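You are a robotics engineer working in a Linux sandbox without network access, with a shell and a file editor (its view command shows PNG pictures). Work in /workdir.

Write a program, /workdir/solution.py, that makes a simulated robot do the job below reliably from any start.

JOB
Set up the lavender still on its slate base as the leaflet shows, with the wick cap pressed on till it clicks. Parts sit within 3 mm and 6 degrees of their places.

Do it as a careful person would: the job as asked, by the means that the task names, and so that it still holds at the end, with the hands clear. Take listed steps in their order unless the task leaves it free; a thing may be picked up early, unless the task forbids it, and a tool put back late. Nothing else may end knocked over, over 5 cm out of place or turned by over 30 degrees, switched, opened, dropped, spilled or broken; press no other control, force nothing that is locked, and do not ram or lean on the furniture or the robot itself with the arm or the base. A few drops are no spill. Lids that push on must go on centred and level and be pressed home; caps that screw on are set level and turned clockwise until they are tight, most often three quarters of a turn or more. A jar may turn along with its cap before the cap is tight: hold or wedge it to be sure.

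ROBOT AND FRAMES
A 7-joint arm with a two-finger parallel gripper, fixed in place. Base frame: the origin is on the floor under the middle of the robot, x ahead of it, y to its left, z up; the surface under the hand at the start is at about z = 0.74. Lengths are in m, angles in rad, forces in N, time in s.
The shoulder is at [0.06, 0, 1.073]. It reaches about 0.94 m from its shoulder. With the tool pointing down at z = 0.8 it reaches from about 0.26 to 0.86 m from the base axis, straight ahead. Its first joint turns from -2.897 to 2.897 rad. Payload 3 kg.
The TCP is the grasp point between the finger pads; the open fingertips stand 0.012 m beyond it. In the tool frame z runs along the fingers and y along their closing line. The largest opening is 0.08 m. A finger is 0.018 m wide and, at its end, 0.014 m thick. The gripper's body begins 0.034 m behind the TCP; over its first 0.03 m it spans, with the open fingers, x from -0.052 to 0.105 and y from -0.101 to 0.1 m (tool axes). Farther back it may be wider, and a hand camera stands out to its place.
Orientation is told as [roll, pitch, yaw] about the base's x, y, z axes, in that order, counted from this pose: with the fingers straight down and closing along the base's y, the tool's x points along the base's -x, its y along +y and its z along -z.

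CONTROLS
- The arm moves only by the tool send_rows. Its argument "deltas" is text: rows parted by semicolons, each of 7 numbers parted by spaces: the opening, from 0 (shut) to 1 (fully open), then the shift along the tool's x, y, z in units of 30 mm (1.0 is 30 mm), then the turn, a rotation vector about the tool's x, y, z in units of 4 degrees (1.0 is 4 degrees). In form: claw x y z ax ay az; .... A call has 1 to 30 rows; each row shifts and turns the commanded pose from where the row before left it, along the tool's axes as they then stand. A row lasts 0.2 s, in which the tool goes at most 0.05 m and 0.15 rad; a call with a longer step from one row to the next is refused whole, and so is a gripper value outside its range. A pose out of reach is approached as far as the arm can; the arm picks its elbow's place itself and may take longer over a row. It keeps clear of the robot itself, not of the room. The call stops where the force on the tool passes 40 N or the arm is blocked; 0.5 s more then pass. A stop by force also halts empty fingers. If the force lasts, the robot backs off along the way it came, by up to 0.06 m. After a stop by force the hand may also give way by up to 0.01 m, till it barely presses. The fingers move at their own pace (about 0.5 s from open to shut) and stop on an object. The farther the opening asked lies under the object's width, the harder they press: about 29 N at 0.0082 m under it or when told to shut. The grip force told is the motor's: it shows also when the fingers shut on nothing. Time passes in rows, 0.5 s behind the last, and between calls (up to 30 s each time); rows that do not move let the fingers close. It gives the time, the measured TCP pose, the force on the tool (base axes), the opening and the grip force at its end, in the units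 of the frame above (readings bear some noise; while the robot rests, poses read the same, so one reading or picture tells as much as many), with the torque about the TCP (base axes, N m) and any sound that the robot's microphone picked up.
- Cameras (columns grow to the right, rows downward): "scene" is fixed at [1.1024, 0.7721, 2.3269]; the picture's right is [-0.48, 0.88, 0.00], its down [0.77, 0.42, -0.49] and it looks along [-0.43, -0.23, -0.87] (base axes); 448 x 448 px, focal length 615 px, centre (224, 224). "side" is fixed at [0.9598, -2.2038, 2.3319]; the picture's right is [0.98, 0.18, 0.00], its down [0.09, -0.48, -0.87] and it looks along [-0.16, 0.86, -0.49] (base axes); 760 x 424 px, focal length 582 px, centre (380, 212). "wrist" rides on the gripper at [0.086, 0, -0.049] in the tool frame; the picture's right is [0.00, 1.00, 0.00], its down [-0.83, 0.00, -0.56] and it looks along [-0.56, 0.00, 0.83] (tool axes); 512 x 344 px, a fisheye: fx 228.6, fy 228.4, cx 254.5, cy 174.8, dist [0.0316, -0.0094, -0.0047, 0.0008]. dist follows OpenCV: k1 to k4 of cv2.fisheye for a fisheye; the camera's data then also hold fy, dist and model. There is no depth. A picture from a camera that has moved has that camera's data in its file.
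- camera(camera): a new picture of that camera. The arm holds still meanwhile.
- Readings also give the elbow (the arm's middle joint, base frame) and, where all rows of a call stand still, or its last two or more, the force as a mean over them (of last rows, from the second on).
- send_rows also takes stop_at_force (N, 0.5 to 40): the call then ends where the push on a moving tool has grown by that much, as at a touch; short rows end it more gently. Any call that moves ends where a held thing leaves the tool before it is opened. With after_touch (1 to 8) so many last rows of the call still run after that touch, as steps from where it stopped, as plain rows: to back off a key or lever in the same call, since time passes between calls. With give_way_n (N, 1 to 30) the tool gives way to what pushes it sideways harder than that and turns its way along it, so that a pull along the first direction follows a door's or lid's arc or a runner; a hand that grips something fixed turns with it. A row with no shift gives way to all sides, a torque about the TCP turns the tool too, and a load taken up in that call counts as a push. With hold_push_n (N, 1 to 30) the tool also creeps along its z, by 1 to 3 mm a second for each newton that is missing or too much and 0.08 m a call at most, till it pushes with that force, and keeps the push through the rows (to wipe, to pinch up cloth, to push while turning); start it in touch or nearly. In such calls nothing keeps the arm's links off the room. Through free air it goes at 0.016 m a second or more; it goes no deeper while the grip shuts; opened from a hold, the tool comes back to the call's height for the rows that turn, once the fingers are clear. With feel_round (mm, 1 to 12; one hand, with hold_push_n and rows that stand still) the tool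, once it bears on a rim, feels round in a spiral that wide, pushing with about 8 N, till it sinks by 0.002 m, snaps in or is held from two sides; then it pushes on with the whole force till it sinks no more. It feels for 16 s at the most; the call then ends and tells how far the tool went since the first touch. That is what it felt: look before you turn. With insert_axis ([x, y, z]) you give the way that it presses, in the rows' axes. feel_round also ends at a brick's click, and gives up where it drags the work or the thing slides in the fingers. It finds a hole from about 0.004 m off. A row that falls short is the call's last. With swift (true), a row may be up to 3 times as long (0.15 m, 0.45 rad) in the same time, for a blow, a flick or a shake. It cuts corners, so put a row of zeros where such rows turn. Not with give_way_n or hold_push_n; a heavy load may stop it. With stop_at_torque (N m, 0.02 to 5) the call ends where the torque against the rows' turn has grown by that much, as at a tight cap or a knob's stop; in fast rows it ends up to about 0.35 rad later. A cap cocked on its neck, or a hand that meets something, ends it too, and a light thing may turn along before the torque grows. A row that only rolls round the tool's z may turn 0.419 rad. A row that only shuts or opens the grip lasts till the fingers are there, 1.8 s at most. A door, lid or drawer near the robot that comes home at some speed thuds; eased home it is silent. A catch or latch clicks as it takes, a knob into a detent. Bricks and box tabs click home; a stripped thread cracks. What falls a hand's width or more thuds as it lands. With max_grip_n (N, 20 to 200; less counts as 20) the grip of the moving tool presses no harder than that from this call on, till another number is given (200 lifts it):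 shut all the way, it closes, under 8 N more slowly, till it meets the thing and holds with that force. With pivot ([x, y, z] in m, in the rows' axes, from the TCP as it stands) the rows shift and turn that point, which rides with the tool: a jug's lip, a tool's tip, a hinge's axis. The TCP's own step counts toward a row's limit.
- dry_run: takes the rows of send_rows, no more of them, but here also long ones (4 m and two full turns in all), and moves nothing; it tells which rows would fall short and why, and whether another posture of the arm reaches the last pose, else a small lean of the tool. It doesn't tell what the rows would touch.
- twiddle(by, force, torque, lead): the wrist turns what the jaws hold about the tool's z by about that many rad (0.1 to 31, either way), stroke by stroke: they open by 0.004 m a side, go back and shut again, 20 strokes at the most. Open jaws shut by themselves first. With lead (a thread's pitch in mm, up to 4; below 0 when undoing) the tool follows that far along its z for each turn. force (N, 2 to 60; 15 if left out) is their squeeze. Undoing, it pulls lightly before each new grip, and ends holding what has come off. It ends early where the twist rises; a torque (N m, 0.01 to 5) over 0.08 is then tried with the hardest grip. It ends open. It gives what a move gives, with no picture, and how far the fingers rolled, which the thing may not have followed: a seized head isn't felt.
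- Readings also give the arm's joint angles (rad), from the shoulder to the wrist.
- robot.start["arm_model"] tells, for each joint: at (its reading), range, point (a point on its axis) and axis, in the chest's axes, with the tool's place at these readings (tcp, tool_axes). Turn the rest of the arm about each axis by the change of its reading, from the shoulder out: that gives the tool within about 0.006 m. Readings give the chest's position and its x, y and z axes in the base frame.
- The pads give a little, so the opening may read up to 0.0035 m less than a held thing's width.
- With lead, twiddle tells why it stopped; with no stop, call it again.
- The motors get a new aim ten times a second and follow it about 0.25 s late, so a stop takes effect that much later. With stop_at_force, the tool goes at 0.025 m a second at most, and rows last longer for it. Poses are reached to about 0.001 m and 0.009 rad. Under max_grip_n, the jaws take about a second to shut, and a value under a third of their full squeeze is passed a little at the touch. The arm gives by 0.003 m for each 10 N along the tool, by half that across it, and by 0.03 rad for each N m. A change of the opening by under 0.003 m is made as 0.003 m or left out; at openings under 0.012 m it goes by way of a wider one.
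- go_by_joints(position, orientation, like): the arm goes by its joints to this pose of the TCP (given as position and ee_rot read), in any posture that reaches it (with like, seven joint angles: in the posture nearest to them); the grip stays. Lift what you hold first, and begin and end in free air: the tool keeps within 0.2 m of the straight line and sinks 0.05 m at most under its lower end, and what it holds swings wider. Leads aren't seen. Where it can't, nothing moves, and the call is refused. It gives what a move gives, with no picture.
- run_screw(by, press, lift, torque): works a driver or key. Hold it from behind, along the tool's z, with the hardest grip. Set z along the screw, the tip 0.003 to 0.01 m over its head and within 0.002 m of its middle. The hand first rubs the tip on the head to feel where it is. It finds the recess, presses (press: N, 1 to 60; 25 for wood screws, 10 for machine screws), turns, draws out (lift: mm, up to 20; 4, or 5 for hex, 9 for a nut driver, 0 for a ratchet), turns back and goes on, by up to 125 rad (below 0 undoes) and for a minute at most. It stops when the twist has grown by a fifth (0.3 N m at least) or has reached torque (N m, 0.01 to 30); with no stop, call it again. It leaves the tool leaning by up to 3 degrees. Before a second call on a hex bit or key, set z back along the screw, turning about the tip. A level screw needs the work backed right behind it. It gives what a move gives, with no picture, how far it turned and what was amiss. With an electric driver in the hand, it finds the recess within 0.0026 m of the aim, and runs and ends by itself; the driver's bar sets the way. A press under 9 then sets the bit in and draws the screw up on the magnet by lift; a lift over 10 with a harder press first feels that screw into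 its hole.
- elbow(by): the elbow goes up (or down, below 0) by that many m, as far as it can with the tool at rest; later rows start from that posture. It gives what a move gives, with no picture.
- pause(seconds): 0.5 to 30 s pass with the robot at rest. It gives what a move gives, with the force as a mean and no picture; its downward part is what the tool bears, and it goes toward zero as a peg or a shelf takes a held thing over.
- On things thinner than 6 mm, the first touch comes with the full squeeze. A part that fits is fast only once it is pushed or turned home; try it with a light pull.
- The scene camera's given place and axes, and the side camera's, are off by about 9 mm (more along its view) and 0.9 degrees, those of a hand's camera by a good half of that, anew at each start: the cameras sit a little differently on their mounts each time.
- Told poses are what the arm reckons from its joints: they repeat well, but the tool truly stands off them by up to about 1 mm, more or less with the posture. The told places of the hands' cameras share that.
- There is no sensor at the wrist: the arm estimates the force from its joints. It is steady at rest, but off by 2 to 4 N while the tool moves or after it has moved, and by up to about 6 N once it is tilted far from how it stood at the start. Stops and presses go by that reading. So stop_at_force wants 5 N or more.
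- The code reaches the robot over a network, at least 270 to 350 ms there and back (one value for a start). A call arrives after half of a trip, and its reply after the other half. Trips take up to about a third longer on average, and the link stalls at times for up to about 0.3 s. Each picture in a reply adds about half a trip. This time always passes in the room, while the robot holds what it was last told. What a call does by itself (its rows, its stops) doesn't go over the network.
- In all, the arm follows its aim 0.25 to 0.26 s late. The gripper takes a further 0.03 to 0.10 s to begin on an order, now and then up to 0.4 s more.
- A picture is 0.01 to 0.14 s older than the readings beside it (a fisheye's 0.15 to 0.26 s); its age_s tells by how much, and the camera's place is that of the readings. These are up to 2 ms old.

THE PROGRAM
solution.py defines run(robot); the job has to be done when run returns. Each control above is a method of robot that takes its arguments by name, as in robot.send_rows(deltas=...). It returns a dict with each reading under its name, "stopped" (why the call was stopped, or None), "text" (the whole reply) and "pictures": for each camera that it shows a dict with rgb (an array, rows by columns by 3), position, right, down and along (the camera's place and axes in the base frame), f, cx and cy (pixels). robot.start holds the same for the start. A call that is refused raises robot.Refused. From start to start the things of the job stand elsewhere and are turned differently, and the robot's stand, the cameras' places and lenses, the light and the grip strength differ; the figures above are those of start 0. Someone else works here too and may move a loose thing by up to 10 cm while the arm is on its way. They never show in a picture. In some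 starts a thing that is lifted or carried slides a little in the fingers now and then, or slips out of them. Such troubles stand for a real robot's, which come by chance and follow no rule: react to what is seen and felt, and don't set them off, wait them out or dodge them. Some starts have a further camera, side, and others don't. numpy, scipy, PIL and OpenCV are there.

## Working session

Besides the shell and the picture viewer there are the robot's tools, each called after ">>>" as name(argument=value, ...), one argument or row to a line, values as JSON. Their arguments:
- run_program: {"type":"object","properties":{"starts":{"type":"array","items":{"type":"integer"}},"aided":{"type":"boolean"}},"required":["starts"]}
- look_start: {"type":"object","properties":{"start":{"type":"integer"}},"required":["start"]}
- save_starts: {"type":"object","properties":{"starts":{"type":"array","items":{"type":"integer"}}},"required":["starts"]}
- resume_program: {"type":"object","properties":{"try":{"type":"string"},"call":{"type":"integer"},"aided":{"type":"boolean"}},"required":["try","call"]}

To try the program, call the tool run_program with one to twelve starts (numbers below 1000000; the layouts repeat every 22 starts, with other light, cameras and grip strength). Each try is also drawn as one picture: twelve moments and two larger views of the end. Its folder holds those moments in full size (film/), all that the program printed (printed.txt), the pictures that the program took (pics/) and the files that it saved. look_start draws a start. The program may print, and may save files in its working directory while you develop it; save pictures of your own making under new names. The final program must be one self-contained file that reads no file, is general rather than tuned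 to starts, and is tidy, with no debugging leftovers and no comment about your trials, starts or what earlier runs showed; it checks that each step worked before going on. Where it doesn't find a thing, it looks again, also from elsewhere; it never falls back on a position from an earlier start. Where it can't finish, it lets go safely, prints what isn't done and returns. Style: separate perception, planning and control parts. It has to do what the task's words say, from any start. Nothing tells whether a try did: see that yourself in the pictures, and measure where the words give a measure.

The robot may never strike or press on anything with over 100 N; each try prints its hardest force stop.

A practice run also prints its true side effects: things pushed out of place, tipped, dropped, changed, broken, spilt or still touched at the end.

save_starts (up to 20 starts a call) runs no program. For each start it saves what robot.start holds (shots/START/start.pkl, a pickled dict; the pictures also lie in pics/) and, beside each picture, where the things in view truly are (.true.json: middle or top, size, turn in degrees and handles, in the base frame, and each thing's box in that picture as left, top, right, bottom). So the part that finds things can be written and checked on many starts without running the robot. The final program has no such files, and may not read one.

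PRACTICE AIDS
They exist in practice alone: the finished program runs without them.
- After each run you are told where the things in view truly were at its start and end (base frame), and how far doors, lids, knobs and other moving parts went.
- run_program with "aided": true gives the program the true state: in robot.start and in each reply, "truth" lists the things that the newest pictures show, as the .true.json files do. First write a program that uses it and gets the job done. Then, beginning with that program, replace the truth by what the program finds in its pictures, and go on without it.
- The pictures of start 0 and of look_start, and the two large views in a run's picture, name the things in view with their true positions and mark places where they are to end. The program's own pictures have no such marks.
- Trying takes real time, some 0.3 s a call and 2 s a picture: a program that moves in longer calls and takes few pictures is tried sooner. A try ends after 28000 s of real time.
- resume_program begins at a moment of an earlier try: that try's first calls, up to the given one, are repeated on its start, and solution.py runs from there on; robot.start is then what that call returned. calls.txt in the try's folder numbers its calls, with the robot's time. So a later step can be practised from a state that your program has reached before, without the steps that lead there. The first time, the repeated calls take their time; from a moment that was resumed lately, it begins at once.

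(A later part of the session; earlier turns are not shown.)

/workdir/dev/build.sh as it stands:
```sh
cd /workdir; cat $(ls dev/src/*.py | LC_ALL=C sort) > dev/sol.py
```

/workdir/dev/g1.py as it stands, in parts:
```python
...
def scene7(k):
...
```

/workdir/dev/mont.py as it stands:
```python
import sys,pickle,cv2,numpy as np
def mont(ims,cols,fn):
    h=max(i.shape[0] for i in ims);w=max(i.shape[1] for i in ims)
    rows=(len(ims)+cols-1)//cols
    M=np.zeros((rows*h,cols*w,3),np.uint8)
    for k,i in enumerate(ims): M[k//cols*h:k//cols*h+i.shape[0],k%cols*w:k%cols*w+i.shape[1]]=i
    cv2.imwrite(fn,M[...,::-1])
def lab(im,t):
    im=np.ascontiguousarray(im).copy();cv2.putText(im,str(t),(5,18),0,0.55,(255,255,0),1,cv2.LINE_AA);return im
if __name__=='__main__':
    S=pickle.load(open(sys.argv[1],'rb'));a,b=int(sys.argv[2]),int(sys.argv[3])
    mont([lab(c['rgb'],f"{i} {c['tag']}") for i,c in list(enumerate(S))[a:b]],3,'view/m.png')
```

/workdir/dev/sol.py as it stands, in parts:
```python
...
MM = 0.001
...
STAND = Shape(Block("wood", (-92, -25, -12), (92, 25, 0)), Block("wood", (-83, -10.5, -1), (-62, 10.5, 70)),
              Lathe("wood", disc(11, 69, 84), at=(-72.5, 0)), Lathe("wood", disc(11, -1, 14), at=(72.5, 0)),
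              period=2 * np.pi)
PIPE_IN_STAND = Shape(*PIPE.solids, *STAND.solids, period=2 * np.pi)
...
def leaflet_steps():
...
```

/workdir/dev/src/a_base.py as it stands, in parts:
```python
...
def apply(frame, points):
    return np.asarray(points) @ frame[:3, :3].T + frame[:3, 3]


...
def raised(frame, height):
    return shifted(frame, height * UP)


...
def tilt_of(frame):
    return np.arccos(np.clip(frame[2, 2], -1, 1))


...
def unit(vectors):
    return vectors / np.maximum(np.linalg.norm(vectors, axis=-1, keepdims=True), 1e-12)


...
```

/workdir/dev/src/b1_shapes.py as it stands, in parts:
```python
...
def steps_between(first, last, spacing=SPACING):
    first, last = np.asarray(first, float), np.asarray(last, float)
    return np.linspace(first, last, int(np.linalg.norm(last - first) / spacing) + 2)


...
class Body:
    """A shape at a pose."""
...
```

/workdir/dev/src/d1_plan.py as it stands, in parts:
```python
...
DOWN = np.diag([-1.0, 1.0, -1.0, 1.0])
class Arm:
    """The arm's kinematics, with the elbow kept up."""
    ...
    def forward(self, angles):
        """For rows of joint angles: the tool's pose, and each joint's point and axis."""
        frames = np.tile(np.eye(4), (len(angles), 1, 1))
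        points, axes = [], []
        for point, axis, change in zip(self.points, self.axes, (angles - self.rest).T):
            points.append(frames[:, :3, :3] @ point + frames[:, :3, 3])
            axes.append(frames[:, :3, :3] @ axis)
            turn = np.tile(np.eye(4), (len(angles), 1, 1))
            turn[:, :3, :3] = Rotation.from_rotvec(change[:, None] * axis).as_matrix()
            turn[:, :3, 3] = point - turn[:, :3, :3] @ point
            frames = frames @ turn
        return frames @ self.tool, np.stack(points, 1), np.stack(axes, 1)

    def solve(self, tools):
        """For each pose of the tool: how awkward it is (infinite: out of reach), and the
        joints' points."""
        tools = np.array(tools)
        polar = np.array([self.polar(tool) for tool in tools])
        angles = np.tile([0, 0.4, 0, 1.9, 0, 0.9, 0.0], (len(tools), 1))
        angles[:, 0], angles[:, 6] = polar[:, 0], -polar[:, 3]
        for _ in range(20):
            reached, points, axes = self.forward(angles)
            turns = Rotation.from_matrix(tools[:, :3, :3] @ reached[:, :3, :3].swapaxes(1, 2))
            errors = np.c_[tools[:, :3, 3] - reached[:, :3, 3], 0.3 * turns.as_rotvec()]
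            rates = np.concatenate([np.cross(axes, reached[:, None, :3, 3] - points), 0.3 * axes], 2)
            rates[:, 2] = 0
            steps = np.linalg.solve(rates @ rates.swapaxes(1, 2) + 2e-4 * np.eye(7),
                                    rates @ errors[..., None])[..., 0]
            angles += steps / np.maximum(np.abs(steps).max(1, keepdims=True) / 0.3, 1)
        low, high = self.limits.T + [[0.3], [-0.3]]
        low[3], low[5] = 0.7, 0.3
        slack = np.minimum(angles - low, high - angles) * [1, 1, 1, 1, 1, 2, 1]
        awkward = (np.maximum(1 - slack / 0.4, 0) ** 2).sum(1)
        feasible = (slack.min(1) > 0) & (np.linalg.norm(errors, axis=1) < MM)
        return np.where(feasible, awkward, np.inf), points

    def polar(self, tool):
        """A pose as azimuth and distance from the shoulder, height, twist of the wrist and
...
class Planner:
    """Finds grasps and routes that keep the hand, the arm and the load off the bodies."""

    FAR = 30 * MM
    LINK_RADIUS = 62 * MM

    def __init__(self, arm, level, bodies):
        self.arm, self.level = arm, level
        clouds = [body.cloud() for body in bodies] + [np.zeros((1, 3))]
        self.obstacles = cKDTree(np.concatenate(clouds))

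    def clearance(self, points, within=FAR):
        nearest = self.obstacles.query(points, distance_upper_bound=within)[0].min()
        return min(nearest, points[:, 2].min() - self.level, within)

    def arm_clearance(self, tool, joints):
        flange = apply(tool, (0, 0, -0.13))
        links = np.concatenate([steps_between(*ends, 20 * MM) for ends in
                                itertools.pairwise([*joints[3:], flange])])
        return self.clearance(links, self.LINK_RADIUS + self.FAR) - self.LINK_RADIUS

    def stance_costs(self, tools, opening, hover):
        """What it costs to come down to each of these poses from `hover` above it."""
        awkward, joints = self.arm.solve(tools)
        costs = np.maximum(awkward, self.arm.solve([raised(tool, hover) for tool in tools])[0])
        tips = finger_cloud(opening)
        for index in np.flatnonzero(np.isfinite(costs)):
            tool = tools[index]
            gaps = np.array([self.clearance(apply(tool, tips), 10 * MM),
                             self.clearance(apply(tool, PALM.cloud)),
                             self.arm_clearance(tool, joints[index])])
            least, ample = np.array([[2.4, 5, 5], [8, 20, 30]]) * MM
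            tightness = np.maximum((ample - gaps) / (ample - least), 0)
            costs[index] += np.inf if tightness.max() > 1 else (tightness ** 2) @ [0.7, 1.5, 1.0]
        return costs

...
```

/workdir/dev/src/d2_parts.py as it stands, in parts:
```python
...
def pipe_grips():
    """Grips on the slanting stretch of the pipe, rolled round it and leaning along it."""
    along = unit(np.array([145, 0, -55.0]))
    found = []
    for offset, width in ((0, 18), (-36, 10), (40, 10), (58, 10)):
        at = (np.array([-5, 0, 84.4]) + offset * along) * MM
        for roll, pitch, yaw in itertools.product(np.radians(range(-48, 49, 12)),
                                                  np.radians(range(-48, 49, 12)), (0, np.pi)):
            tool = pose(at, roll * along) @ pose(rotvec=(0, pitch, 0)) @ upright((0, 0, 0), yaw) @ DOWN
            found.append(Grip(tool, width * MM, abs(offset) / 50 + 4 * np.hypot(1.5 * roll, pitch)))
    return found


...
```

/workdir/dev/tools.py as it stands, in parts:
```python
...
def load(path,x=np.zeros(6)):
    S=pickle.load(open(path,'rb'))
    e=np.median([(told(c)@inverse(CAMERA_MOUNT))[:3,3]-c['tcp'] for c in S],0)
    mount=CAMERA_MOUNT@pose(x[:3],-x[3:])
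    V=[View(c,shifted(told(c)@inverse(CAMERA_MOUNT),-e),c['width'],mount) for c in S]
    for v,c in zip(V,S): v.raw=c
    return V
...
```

```bash
cd /workdir; python - <<'E'
p='dev/src/d1_plan.py';s=open(p).read()
a=s.index('    def arm_clearance');b=s.index('    def stance_costs')
s=s[:a]+'''    def arm_clearance(self, tool, joints):
        """The forearm and the wrist's housing count as a chain of balls."""
        elbow, wrist, last = joints[3], joints[5], joints[6]
        across = unit(np.cross(wrist - last, tool[:3, 2]))
        chains = [(elbow, wrist, 58 * MM), (wrist - 0.07 * across, wrist + 0.07 * across, 52 * MM),
                  (wrist, last, 52 * MM), (last, apply(tool, (0, 0, -0.14)), 46 * MM)]
        return min(self.clearance(steps_between(first, second, 20 * MM), radius + self.FAR) - radius
                   for first, second, radius in chains)

'''+s[b:]
s=s.replace("    LINK_RADIUS = 62 * MM\n","")
open(p,'w').write(s)
E
sh dev/build.sh
cat > dev/g2.py <<'E'
from g1 import *
for k in map(int,sys.argv[1:]):
    B=scene7(k);sl=B[0];arm=Arm(pickle.load(open(f'shots/{k}/start.pkl','rb')));S=leaflet_steps()
    p=[b for b in B if b.shape is PIPE_IN_STAND][0];O=[sl,B[1],Body(STAND,p.frame)]+[Body(s.shape,sl.frame@s.place) for s in S[:-1]]
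    pl=Planner(arm,sl.frame[2,3],O);G=S[-1].grips
    T=[p.frame@g.tool for g in G];U=[sl.frame@S[-1].place@g.tool for g in G]
    a=arm.solve(T)[0];a2=arm.solve([raised(t,0.06) for t in T])[0];b=arm.solve(U)[0];ca=pl.stance_costs(T,0.03,0.06);cb=pl.stance_costs(U,0.03,0.06)
    f=np.isfinite
    print(k,'pipe',arm.polar(p.frame@DOWN)[[0,1,3]],'slate',arm.polar(sl.frame@DOWN)[[0,1,3]],'n',len(G),'takeIK',f(a).sum(),f(a+a2).sum(),'take',f(ca).sum(),'setIK',f(b).sum(),'set',f(cb).sum(),'bothIK',f(a+a2+b).sum(),'both',f(ca+cb).sum())
    tot=ca+cb+[g.cost for g in G]
    for i in np.argsort(tot)[:2]: print('    ',G[i].tool[:3,3]*1000,'tilt',np.degrees(tilt_of(T[i]@DOWN)).round(),round(ca[i],2),round(cb[i],2),round(G[i].cost,2))
E
python dev/g2.py 0 1 2 3 4 5 6 7 8 9
```

```text
0 pipe [ 1.17  0.86 -1.93] slate [ 0.86  0.59 -1.64] n 648 takeIK 93 92 take 54 setIK 500 set 426 bothIK 75 both 40
     [-5.   0.  84.4] tilt 27.0 1.32 0.0 2.09
     [32.4   0.   70.21] tilt 17.0 1.23 0.0 2.31
1 pipe [ 1.35  0.77 -2.29] slate [0.99 0.62 0.75] n 648 takeIK 214 208 take 156 setIK 300 set 196 bothIK 72 both 41
     [-5.   0.  84.4] tilt 36.0 0.25 0.0 2.51
     [-5.   0.  84.4] tilt 48.0 0.0 0.0 3.35
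2 pipe [1.22 0.85 3.75] slate [0.88 0.68 1.48] n 648 takeIK 86 82 take 67 setIK 374 set 238 bothIK 3 both 1
     [49.23  0.   63.83] tilt 22.0 1.51 1.08 3.67
     [49.23  0.   63.83] tilt 50.0 inf inf 6.78
3 pipe [ 1.27  0.81 -1.84] slate [ 0.9   0.59 -1.73] n 648 takeIK 162 162 take 107 setIK 478 set 407 bothIK 144 both 96
     [-5.   0.  84.4] tilt 11.0 0.04 0.0 1.26
     [-5.   0.  84.4] tilt 17.0 0.0 0.0 1.51
4 pipe [ 1.16  0.9  -1.89] slate [ 0.85  0.59 -1.49] n 648 takeIK 18 18 take 4 setIK 514 set 428 bothIK 14 both 2
     [-5.   0.  84.4] tilt 43.0 2.16 0.27 4.13
     [-5.   0.  84.4] tilt 43.0 2.66 0.27 4.13
5 pipe [ 1.13  0.9  -2.12] slate [ 0.85  0.71 -1.74] n 648 takeIK 20 20 take 1 setIK 343 set 275 bothIK 14 both 0
     [-5.   0.  84.4] tilt 56.0 inf inf 6.04
     [-5.   0.  84.4] tilt 56.0 inf inf 6.04
6 pipe [1.14 0.91 3.9 ] slate [ 0.89  0.65 -1.72] n 648 takeIK 17 16 take 2 setIK 447 set 367 bothIK 7 both 0
     [-5.   0.  84.4] tilt 56.0 inf inf 6.04
     [-5.   0.  84.4] tilt 56.0 inf inf 6.04
7 pipe [ 1.2   0.79 -1.41] slate [ 0.83  0.55 -1.66] n 648 takeIK 223 223 take 136 setIK 481 set 408 bothIK 176 both 108
     [-5.   0.  84.4] tilt 0.0 0.23 0.0 0.0
     [-5.   0.  84.4] tilt 0.0 0.25 0.55 0.0
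8 pipe [1.35 0.78 3.69] slate [0.95 0.66 0.23] n 648 takeIK 183 183 take 167 setIK 310 set 225 bothIK 84 both 61
     [-5.   0.  84.4] tilt 17.0 0.0 0.73 1.51
     [32.4   0.   70.21] tilt 12.0 0.0 0.97 1.64
9 pipe [ 1.23  0.9  -1.83] slate [ 0.99  0.69 -1.75] n 648 takeIK 29 29 take 0 setIK 375 set 306 bothIK 16 both 0
     [-5.   0.  84.4] tilt 56.0 inf inf 6.04
     [-5.   0.  84.4] tilt 56.0 inf inf 6.04
```

```bash
cd /workdir; ls runs/007_start9 runs/007_start9/film | head -40; python - <<'E'
import sys;sys.path.insert(0,'dev')
from mont import *
import glob
f=sorted(glob.glob('runs/007_start9/film/*.png'))+sorted(glob.glob('runs/007_start9/film/*.jpg'))
ims=[cv2.imread(x)[...,::-1] for x in f];print([i.shape for i in ims][:3],len(ims))
mont([ims[i] for i in (5,6,8,11)],2,'view/m.png')
E
```

```text
runs/007_start9:
calls.txt
film
film.png
pics
printed.txt
shots.pkl
solution.py

runs/007_start9/film:
00_0s.png
01_5s.png
02_12s.png
03_17s.png
04_22s.png
05_29s.png
06_29s.png
07_34s.png
08_39s.png
09_46s.png
10_51s.png
11_56s.png
[(400, 640, 3), (400, 640, 3), (400, 640, 3)] 12
```

View /workdir/view/m.png

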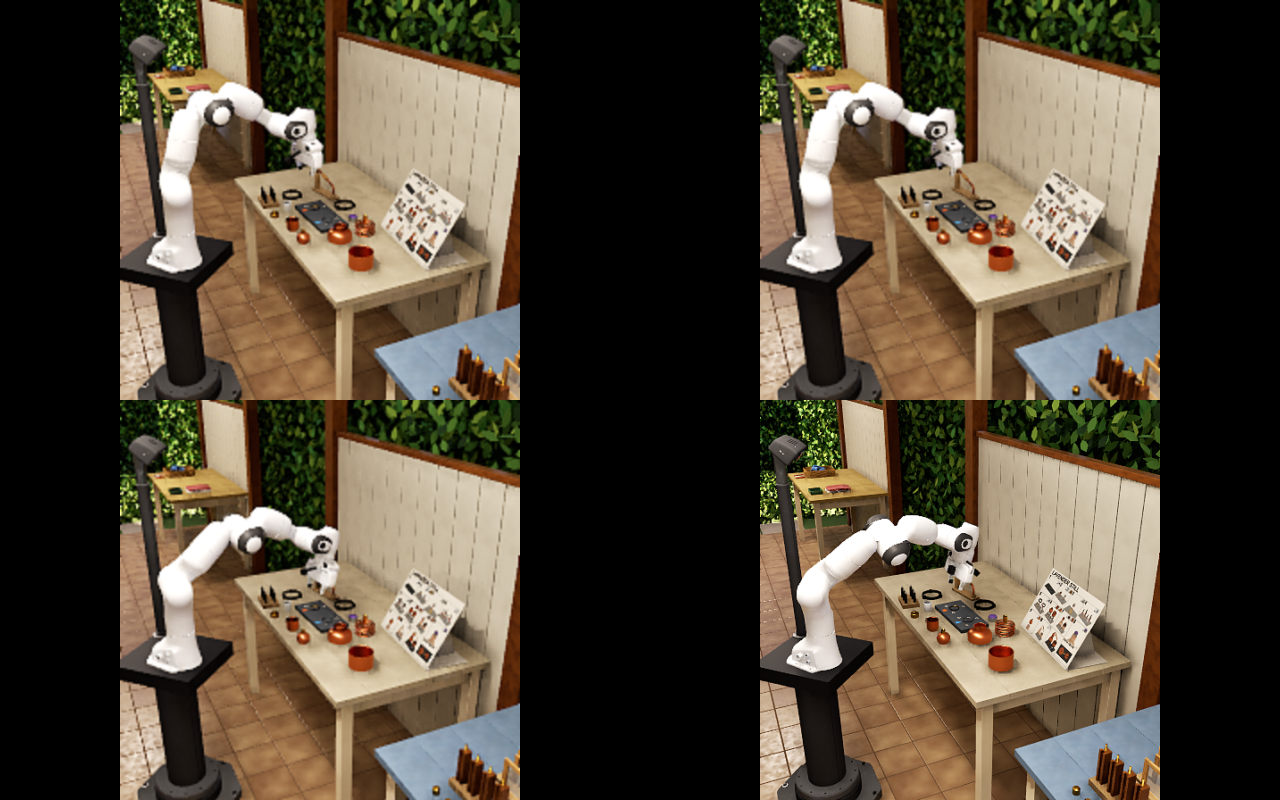

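```bash
cd /workdir; python - <<'E'
p='dev/src/d1_plan.py';s=open(p).read()
a=s.index('    def arm_clearance');b=s.index('    def stance_costs')
s=s[:a]+'''    def arm_clearance(self, tool, joints):
        """The forearm and the wrist count as chains of balls; they bulge to the left."""
        points, axes = joints[:, :3], joints[:, 3:]
        wrist, left = points[5], axes[5]
        waist = wrist - 0.2 * axes[4]
        chains = [(points[3], waist, 62 * MM), (waist + 0.03 * left, wrist + 0.08 * left, 45 * MM),
                  (wrist - 0.01 * left, wrist + 0.07 * left, 50 * MM), (wrist, points[6], 52 * MM),
                  (points[6] - 0.03 * axes[6], apply(tool, (0, 0, -0.14)), 46 * MM)]
        return min(self.clearance(steps_between(first, second, 20 * MM), radius + self.FAR) - radius
                   for first, second, radius in chains)

'''+s[b:]
s=s.replace("""        return np.where(feasible, awkward, np.inf), points
""","""        return np.where(feasible, awkward, np.inf), np.concatenate([points, axes], 2)
""").replace("""and the
        joints' points.""","""and each
        joint's point and axis.""")
s=s.replace("low[3], low[5] = 0.7, 0.3","low[3], low[5] = 0.62, 0.22").replace("* [1, 1, 1, 1, 1, 2, 1]","* [1, 1, 1, 0.8, 1, 1.5, 1]")
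open(p,'w').write(s)
p='dev/src/d2_parts.py';s=open(p).read()
s=s.replace("""np.radians(range(-48, 49, 12)),
                                                  np.radians(range(-48, 49, 12)), (0, np.pi))""","""np.radians(range(-56, 57, 8)),
                                                  np.radians(range(-56, 57, 8)), (0, np.pi))""")
s=s.replace("((0, 18), (-36, 10), (40, 10), (58, 10))","((0, 18), (-10, 18), (10, 18), (-36, 10), (-46, 10), (38, 10), (56, 10))")
open(p,'w').write(s)
E
sh dev/build.sh; python dev/g2.py 0 2 4 5 6 9; python - <<'E'
import json,glob,numpy as np
for k in range(20):
    T={}
    for f in glob.glob(f'/workdir/shots/{k}/pics/*.true.json'):
        d=json.load(open(f))
        for t in (d if isinstance(d,list) else d.get('things',d)): T[t['name']]=t
    o=[]
    for n in('swan neck pipe','slate base'):
        if n in T: c=T[n]['centre'];o.append(f"{n[:5]} r={np.hypot(c[0]-.06,c[1]):.3f} az={np.degrees(np.arctan2(c[1],c[0]-.06)):.0f} yaw={T[n]['yaw']}")
    if k>=10: print(k,o)
E
```

```text
0 pipe [ 1.17  0.86 -1.93] slate [ 0.86  0.59 -1.64] n 3150 takeIK 486 481 take 410 setIK 2448 set 1798 bothIK 406 both 348
     [-5.   0.  84.4] tilt 22.0 0.67 0.0 2.01
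     [ 4.35  0.   80.85] tilt 22.0 0.53 0.0 2.21
2 pipe [1.22 0.85 3.75] slate [0.88 0.68 1.48] n 3150 takeIK 468 455 take 365 setIK 1840 set 1104 bothIK 9 both 3
     [47.36  0.   64.54] tilt 7.0 0.63 0.94 1.96
     [47.36  0.   64.54] tilt 24.0 0.93 0.8 3.69
4 pipe [ 1.16  0.9  -1.89] slate [ 0.85  0.59 -1.49] n 3150 takeIK 152 152 take 125 setIK 2445 set 1815 bothIK 111 both 91
     [ 4.35  0.   80.85] tilt 39.0 1.5 0.02 3.95
     [-5.   0.  84.4] tilt 39.0 1.78 0.04 3.75
5 pipe [ 1.13  0.9  -2.12] slate [ 0.85  0.71 -1.74] n 3150 takeIK 108 107 take 49 setIK 1658 set 1189 bothIK 78 both 26
     [30.53  0.   70.92] tilt 34.0 1.68 0.0 3.78
     [30.53  0.   70.92] tilt 40.0 1.77 0.0 4.12
6 pipe [1.14 0.91 3.9 ] slate [ 0.89  0.65 -1.72] n 3150 takeIK 82 81 take 25 setIK 2156 set 1540 bothIK 51 both 8
     [30.53  0.   70.92] tilt 53.0 1.78 0.0 4.95
     [30.53  0.   70.92] tilt 53.0 1.78 0.0 4.95
9 pipe [ 1.23  0.9  -1.83] slate [ 0.99  0.69 -1.75] n 3150 takeIK 201 201 take 65 setIK 1820 set 1301 bothIK 134 both 39
     [-5.   0.  84.4] tilt 51.0 1.53 0.45 4.75
     [-5.   0.  84.4] tilt 51.0 1.53 0.45 4.75
10 ['slate r=0.753 az=45 yaw=-122.0']
11 ['swan  r=0.903 az=69 yaw=-32.0', 'slate r=0.742 az=54 yaw=29.0']
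12 ['slate r=0.675 az=59 yaw=69.0']
13 ['slate r=0.590 az=39 yaw=-45.0']
14 ['slate r=0.593 az=51 yaw=-49.0']
15 ['slate r=0.749 az=52 yaw=-118.0']
16 ['slate r=0.732 az=50 yaw=45.0']
17 ['slate r=0.725 az=46 yaw=59.0']
18 ['slate r=0.727 az=53 yaw=-119.0']
19 ['slate r=0.763 az=51 yaw=47.0']
```

```bash
cd /workdir; ls; ls dev dev/src; cat dev/build.sh; wc -l dev/src/*; cat dev/src/a_base.py dev/src/b1_shapes.py
```

```text
dev
pics
runs
shots
solution.py
start0
view
dev:
build.sh
cal0.py
cal1.py
e1.py
e2.py
e3.py
e4.py
f1.py
f10.py
f11.py
f2.py
f3.py
f4.py
f5.py
f6.py
f7.py
f8.py
f9.py
g1.py
g2.py
geo.py
leaf.py
mont.py
mot.py
mounts007.pkl
p2.py
prof.py
sol.py
src
t1.py
tools.py
x0.npy

dev/src:
a_base.py
b1_shapes.py
b2_parts.py
c1_see.py
c2_cal.py
c3_find.py
d1_plan.py
d2_parts.py
cd /workdir; cat $(ls dev/src/*.py | LC_ALL=C sort) > dev/sol.py
   92 dev/src/a_base.py
  212 dev/src/b1_shapes.py
   72 dev/src/b2_parts.py
  151 dev/src/c1_see.py
   31 dev/src/c2_cal.py
  184 dev/src/c3_find.py
  178 dev/src/d1_plan.py
   84 dev/src/d2_parts.py
 1004 total
"""Sets up the lavender still on its slate base, step by step as the leaflet shows.

The parts of this file: geometry, models of the things, perception (hand camera only),
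planning, control, and the job itself. Poses are 4 x 4 matrices; lengths are in m
unless a table says mm.
"""
import functools
import itertools
from dataclasses import dataclass

import cv2
import numpy as np
from scipy import ndimage
from scipy.optimize import least_squares
from scipy.spatial import ConvexHull, Delaunay, cKDTree
from scipy.spatial.transform import Rotation

MM = 0.001
UP = np.array([0.0, 0.0, 1.0])


# ======================================================================================
# Geometry
# ======================================================================================

def pose(position=(0, 0, 0), rotvec=(0, 0, 0)):
    result = np.eye(4)
    result[:3, :3] = Rotation.from_rotvec(rotvec).as_matrix()
    result[:3, 3] = position
    return result


def upright(position, yaw=0.0):
    return pose(position, (0, 0, yaw))


def inverse(frame):
    result = np.eye(4)
    result[:3, :3] = frame[:3, :3].T
    result[:3, 3] = -frame[:3, 3] @ frame[:3, :3]
    return result


def apply(frame, points):
    return np.asarray(points) @ frame[:3, :3].T + frame[:3, 3]


def shifted(frame, shift):
    result = frame.copy()
    result[:3, 3] += shift
    return result


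def raised(frame, height):
    return shifted(frame, height * UP)


def rotvec_of(frame):
    return Rotation.from_matrix(frame[:3, :3]).as_rotvec()


def yaw_of(frame):
    return np.arctan2(frame[1, 0] - frame[0, 1], frame[0, 0] + frame[1, 1])


def tilt_of(frame):
    return np.arccos(np.clip(frame[2, 2], -1, 1))


def gap(first, second):
    return np.linalg.norm(first[:3, 3] - second[:3, 3])


def level_gap(first, second):
    return np.linalg.norm(first[:2, 3] - second[:2, 3])


def wrapped(angle, period=2 * np.pi):
    return (angle + period / 2) % period - period / 2


def unit(vectors):
    return vectors / np.maximum(np.linalg.norm(vectors, axis=-1, keepdims=True), 1e-12)


def heading(angle):
    return np.stack([np.cos(angle), np.sin(angle), np.zeros_like(angle)], -1)


def grid(*axes):
    return np.stack(np.meshgrid(*axes, indexing="ij"), -1)


# ======================================================================================
# Models of the things (tables in mm, from the middle of each thing's foot)
# ======================================================================================

SPACING = 2.5 * MM


def steps_between(first, last, spacing=SPACING):
    first, last = np.asarray(first, float), np.asarray(last, float)
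    return np.linspace(first, last, int(np.linalg.norm(last - first) / spacing) + 2)


class Lathe:
    """A solid of revolution about an upright axis, from its (radius, height) corners."""

    CELL = 0.25 * MM

    def __init__(self, colour, corners, at=(0, 0)):
        self.colour = colour
        self.origin = np.array([*at, 0]) * MM
        self.corners = corners = np.array(corners, float) * MM
        count = max(24, int(2 * np.pi * corners[:, 0].max() / SPACING))
        outward = heading(np.linspace(0, 2 * np.pi, count + 1))
        sides = unit(np.roll(corners, -1, 0) - corners)
        faces = sides[:, ::-1] * [1, -1]
        sharp = np.sum(sides * np.roll(sides, 1, 0), 1) < np.cos(0.6)
        blended = unit(faces + np.roll(faces, 1, 0))

        def swept(section):
            return section[:, None, :1] * outward + section[:, None, 1:] * UP

        self.patches, self.creases = [], []
        for this, following in enumerate(np.roll(range(len(corners)), -1)):
            if corners[this, 0] + corners[following, 0] == 0:
                continue
            section = steps_between(corners[this], corners[following])
            ends = [faces[this] if sharp[k] else blended[k] for k in (this, following)]
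            normals = unit(np.linspace(*ends, len(section)))
            self.patches.append((self.origin + swept(section), swept(normals)))
            if sharp[this] and corners[this, 0] > 0:
                circle = self.origin + swept(section[:1])[0, 1:]
                self.creases.append((circle, np.cross(UP, outward[1:])))
        self.low = corners.min(0) - 2 * MM
        filled = np.zeros(((corners.max(0) + 2 * MM - self.low) / self.CELL).astype(int), np.uint8)
        polygon = np.where(corners[:, :1] == 0, corners - [2 * MM, 0], corners)
        cv2.fillPoly(filled, [np.rint((polygon - self.low)[:, ::-1] / self.CELL).astype(int)], 1)
        self.core = ndimage.distance_transform_edt(filled) * self.CELL > 0.7 * MM

    def holds(self, points):
        local = points - self.origin
        section = np.stack([np.hypot(local[:, 0], local[:, 1]), local[:, 2]], 1)
        index = np.rint((section - self.low) / self.CELL).astype(int)
        return self.core[tuple(np.clip(index, 0, np.array(self.core.shape) - 1).T)]


class Tube:
    """A round bar along a path."""

    def __init__(self, colour, path, radius):
        self.colour, self.radius = colour, radius * MM
        path = np.array(path, float) * MM
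        reach = np.r_[0, np.cumsum(np.linalg.norm(np.diff(path, axis=0), axis=1))]

        def resampled(spacing):
            marks = steps_between(0, reach[-1], spacing)
            return np.stack([np.interp(marks, reach, axis) for axis in path.T], 1)

        spine = resampled(SPACING)
        along = unit(np.gradient(spine, axis=0))
        least_used = np.eye(3)[np.abs(along).max(0).argmin()]
        first = unit(np.cross(along, least_used))
        angles = np.linspace(0, 2 * np.pi, 21)[:, None]
        normals = (first[:, None] * np.cos(angles)
                   + np.cross(along, first)[:, None] * np.sin(angles))
        points = spine[:, None] + self.radius * normals
        self.patches = [(points, normals)]
        self.creases = [(points[k, 1:], np.cross(along[k], normals[k, 1:])) for k in (0, -1)]
        self.spine = cKDTree(resampled(MM))

    def holds(self, points):
        distance, index = self.spine.query(points, distance_upper_bound=self.radius - 0.45 * MM)
        return np.isfinite(distance) & (index > 0) & (index < self.spine.n - 1)


class Block:
    """A box between two corners, leaning back about the x axis by `lean`."""

    def __init__(self, colour, low, high, lean=0.0, spacing=2 * SPACING):
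        self.colour = colour
        self.low, self.high = np.array(low) * MM, np.array(high) * MM
        self.axes = Rotation.from_euler("x", lean).as_matrix()
        points = grid(*(steps_between(*ends, spacing) for ends in zip(self.low, self.high)))
        points = points @ self.axes
        self.patches, self.creases = [], []
        for axis, direction in enumerate(self.axes):
            for end, sign in ((0, -1), (-1, 1)):
                face = np.take(points, end, axis)
                self.patches.append((face, np.broadcast_to(sign * direction, face.shape)))
            for first, second in itertools.product((0, -1), repeat=2):
                line = np.moveaxis(points, axis, 0)[:, first, second]
                self.creases.append((line, np.broadcast_to(direction, line.shape)))

    def holds(self, points):
        local = points @ self.axes.T
        return np.all((local > self.low + 0.45 * MM) & (local < self.high - 0.45 * MM), 1)


class Shape:
    """A rigid thing made of solids. It looks the same again after a turn by `period`
    about its upright axis (0: after any turn)."""

    def __init__(self, *solids, period=0.0):
        self.solids, self.period = solids, period
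        points, normals, colours, links = [], [], [], []
        for solid in solids:
            for patch, facing in solid.patches:
                index = len(colours) + np.arange(patch[..., 0].size).reshape(patch.shape[:2])
                links += [np.stack([index[1:].ravel(), index[:-1].ravel()], 1),
                          np.stack([index[:, 1:].ravel(), index[:, :-1].ravel()], 1)]
                points.append(patch.reshape(-1, 3))
                normals.append(facing.reshape(-1, 3))
                colours += [solid.colour] * index.size
        self.points, self.normals = np.concatenate(points), np.concatenate(normals)
        self.colours, self.links = np.array(colours), np.concatenate(links)
        creases = [crease for solid in solids for crease in solid.creases]
        self.crease_points, self.crease_lines = map(np.concatenate, zip(*creases))
        self.low, self.high = self.points.min(0), self.points.max(0)
        self.middle = (self.low + self.high) / 2
        self.height = self.high[2]
        self.radius = np.linalg.norm(self.points[:, :2], axis=1).max()
        self.sparse = thinned(self.points, max(self.radius / 16, 4 * MM))
        self.cloud = self.points[thinned(self.points, SPACING)]
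        self.tree = cKDTree(self.cloud)
        self.hull = self.points[ConvexHull(self.points[:, :2]).vertices]
        self.footprint = Delaunay(self.hull[:, :2])

    def blocks(self, starts, directions):
        """Which of these rays run through the thing."""
        with np.errstate(divide="ignore", invalid="ignore"):
            planes = (np.array([self.low, self.high])[:, None] - starts) / directions
        enter = np.maximum(planes.min(0).max(1), 0.5 * MM)
        length = np.maximum(np.nan_to_num(planes.max(0).min(1) - enter), 0)
        counts = np.ceil(length / (1.5 * MM)).astype(int)
        ray = np.repeat(np.arange(len(starts)), counts)
        step = np.arange(len(ray)) - np.repeat(np.cumsum(counts) - counts, counts)
        samples = starts[ray] + (enter[ray] + step * 1.5 * MM)[:, None] * directions[ray]
        blocked = np.zeros(len(starts), bool)
        for solid in self.solids:
            blocked[ray[solid.holds(samples)]] = True
        return blocked

    @functools.cache
    def probes(self):
        """Points on the lower part of the skin, most on what shows from above, and points
        just off it; each with the skin's colour."""
        points, normals = self.points[self.sparse], self.normals[self.sparse]
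        open_above = ~self.blocks(points + MM * normals, np.broadcast_to(UP + 1e-6, points.shape))
        weights = np.cumsum((0.25 + normals[:, 2].clip(-0.25)) * open_above * (points[:, 2] < 0.12))
        chosen = np.searchsorted(weights, np.linspace(0, weights[-1], 82)[1:-1])
        colours = self.colours[self.sparse][chosen]
        aside = points[chosen] + 10 * MM * normals[chosen]
        free = self.tree.query(aside)[0] > 8 * MM
        return (points[chosen], colours), (aside[free], colours[free])

    def edges(self, eye):
        """Points of the creases and contours as seen from `eye`, hidden ones too, each
        with the direction across its edge."""
        facing = np.sum(self.normals * (eye - self.points), 1)
        first, second = self.links[facing[self.links[:, 0]] * facing[self.links[:, 1]] < 0].T
        share = (facing[first] / (facing[first] - facing[second]))[:, None]
        points = self.points[first] * (1 - share) + self.points[second] * share
        across = self.normals[first] * (1 - share) + self.normals[second] * share
        crease_across = np.cross(self.crease_lines, eye - self.crease_points)
        return (np.concatenate([points, self.crease_points]),
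                unit(np.concatenate([across, crease_across])))


def thinned(points, cell):
    """Indices that keep one point in each cell of this size."""
    return np.unique(np.floor(points / cell).astype(int), axis=0, return_index=True)[1]


class Body:
    """A shape at a pose."""

    def __init__(self, shape, frame):
        self.shape, self.frame = shape, frame

    def blocks(self, starts, directions):
        back = inverse(self.frame)
        return self.shape.blocks(apply(back, starts), directions @ back[:3, :3].T)

    def cloud(self):
        return apply(self.frame, self.shape.cloud)

    def covers(self, points):
        """Which points lie within the body's outline as seen from above."""
        return self.shape.footprint.find_simplex(apply(inverse(self.frame), points)[:, :2]) >= 0


def disc(radius, low, high):
    return [(0, low), (radius, low), (radius, high), (0, high)]


def hoop(inner, outer, low, high):
    return [(inner, low), (outer, low), (outer, high), (inner, high)]


def cup(inner, outer, low, floor, high):
    return [(0, low), (outer, low), (outer, high), (inner, high), (inner, floor), (0, floor)]
```

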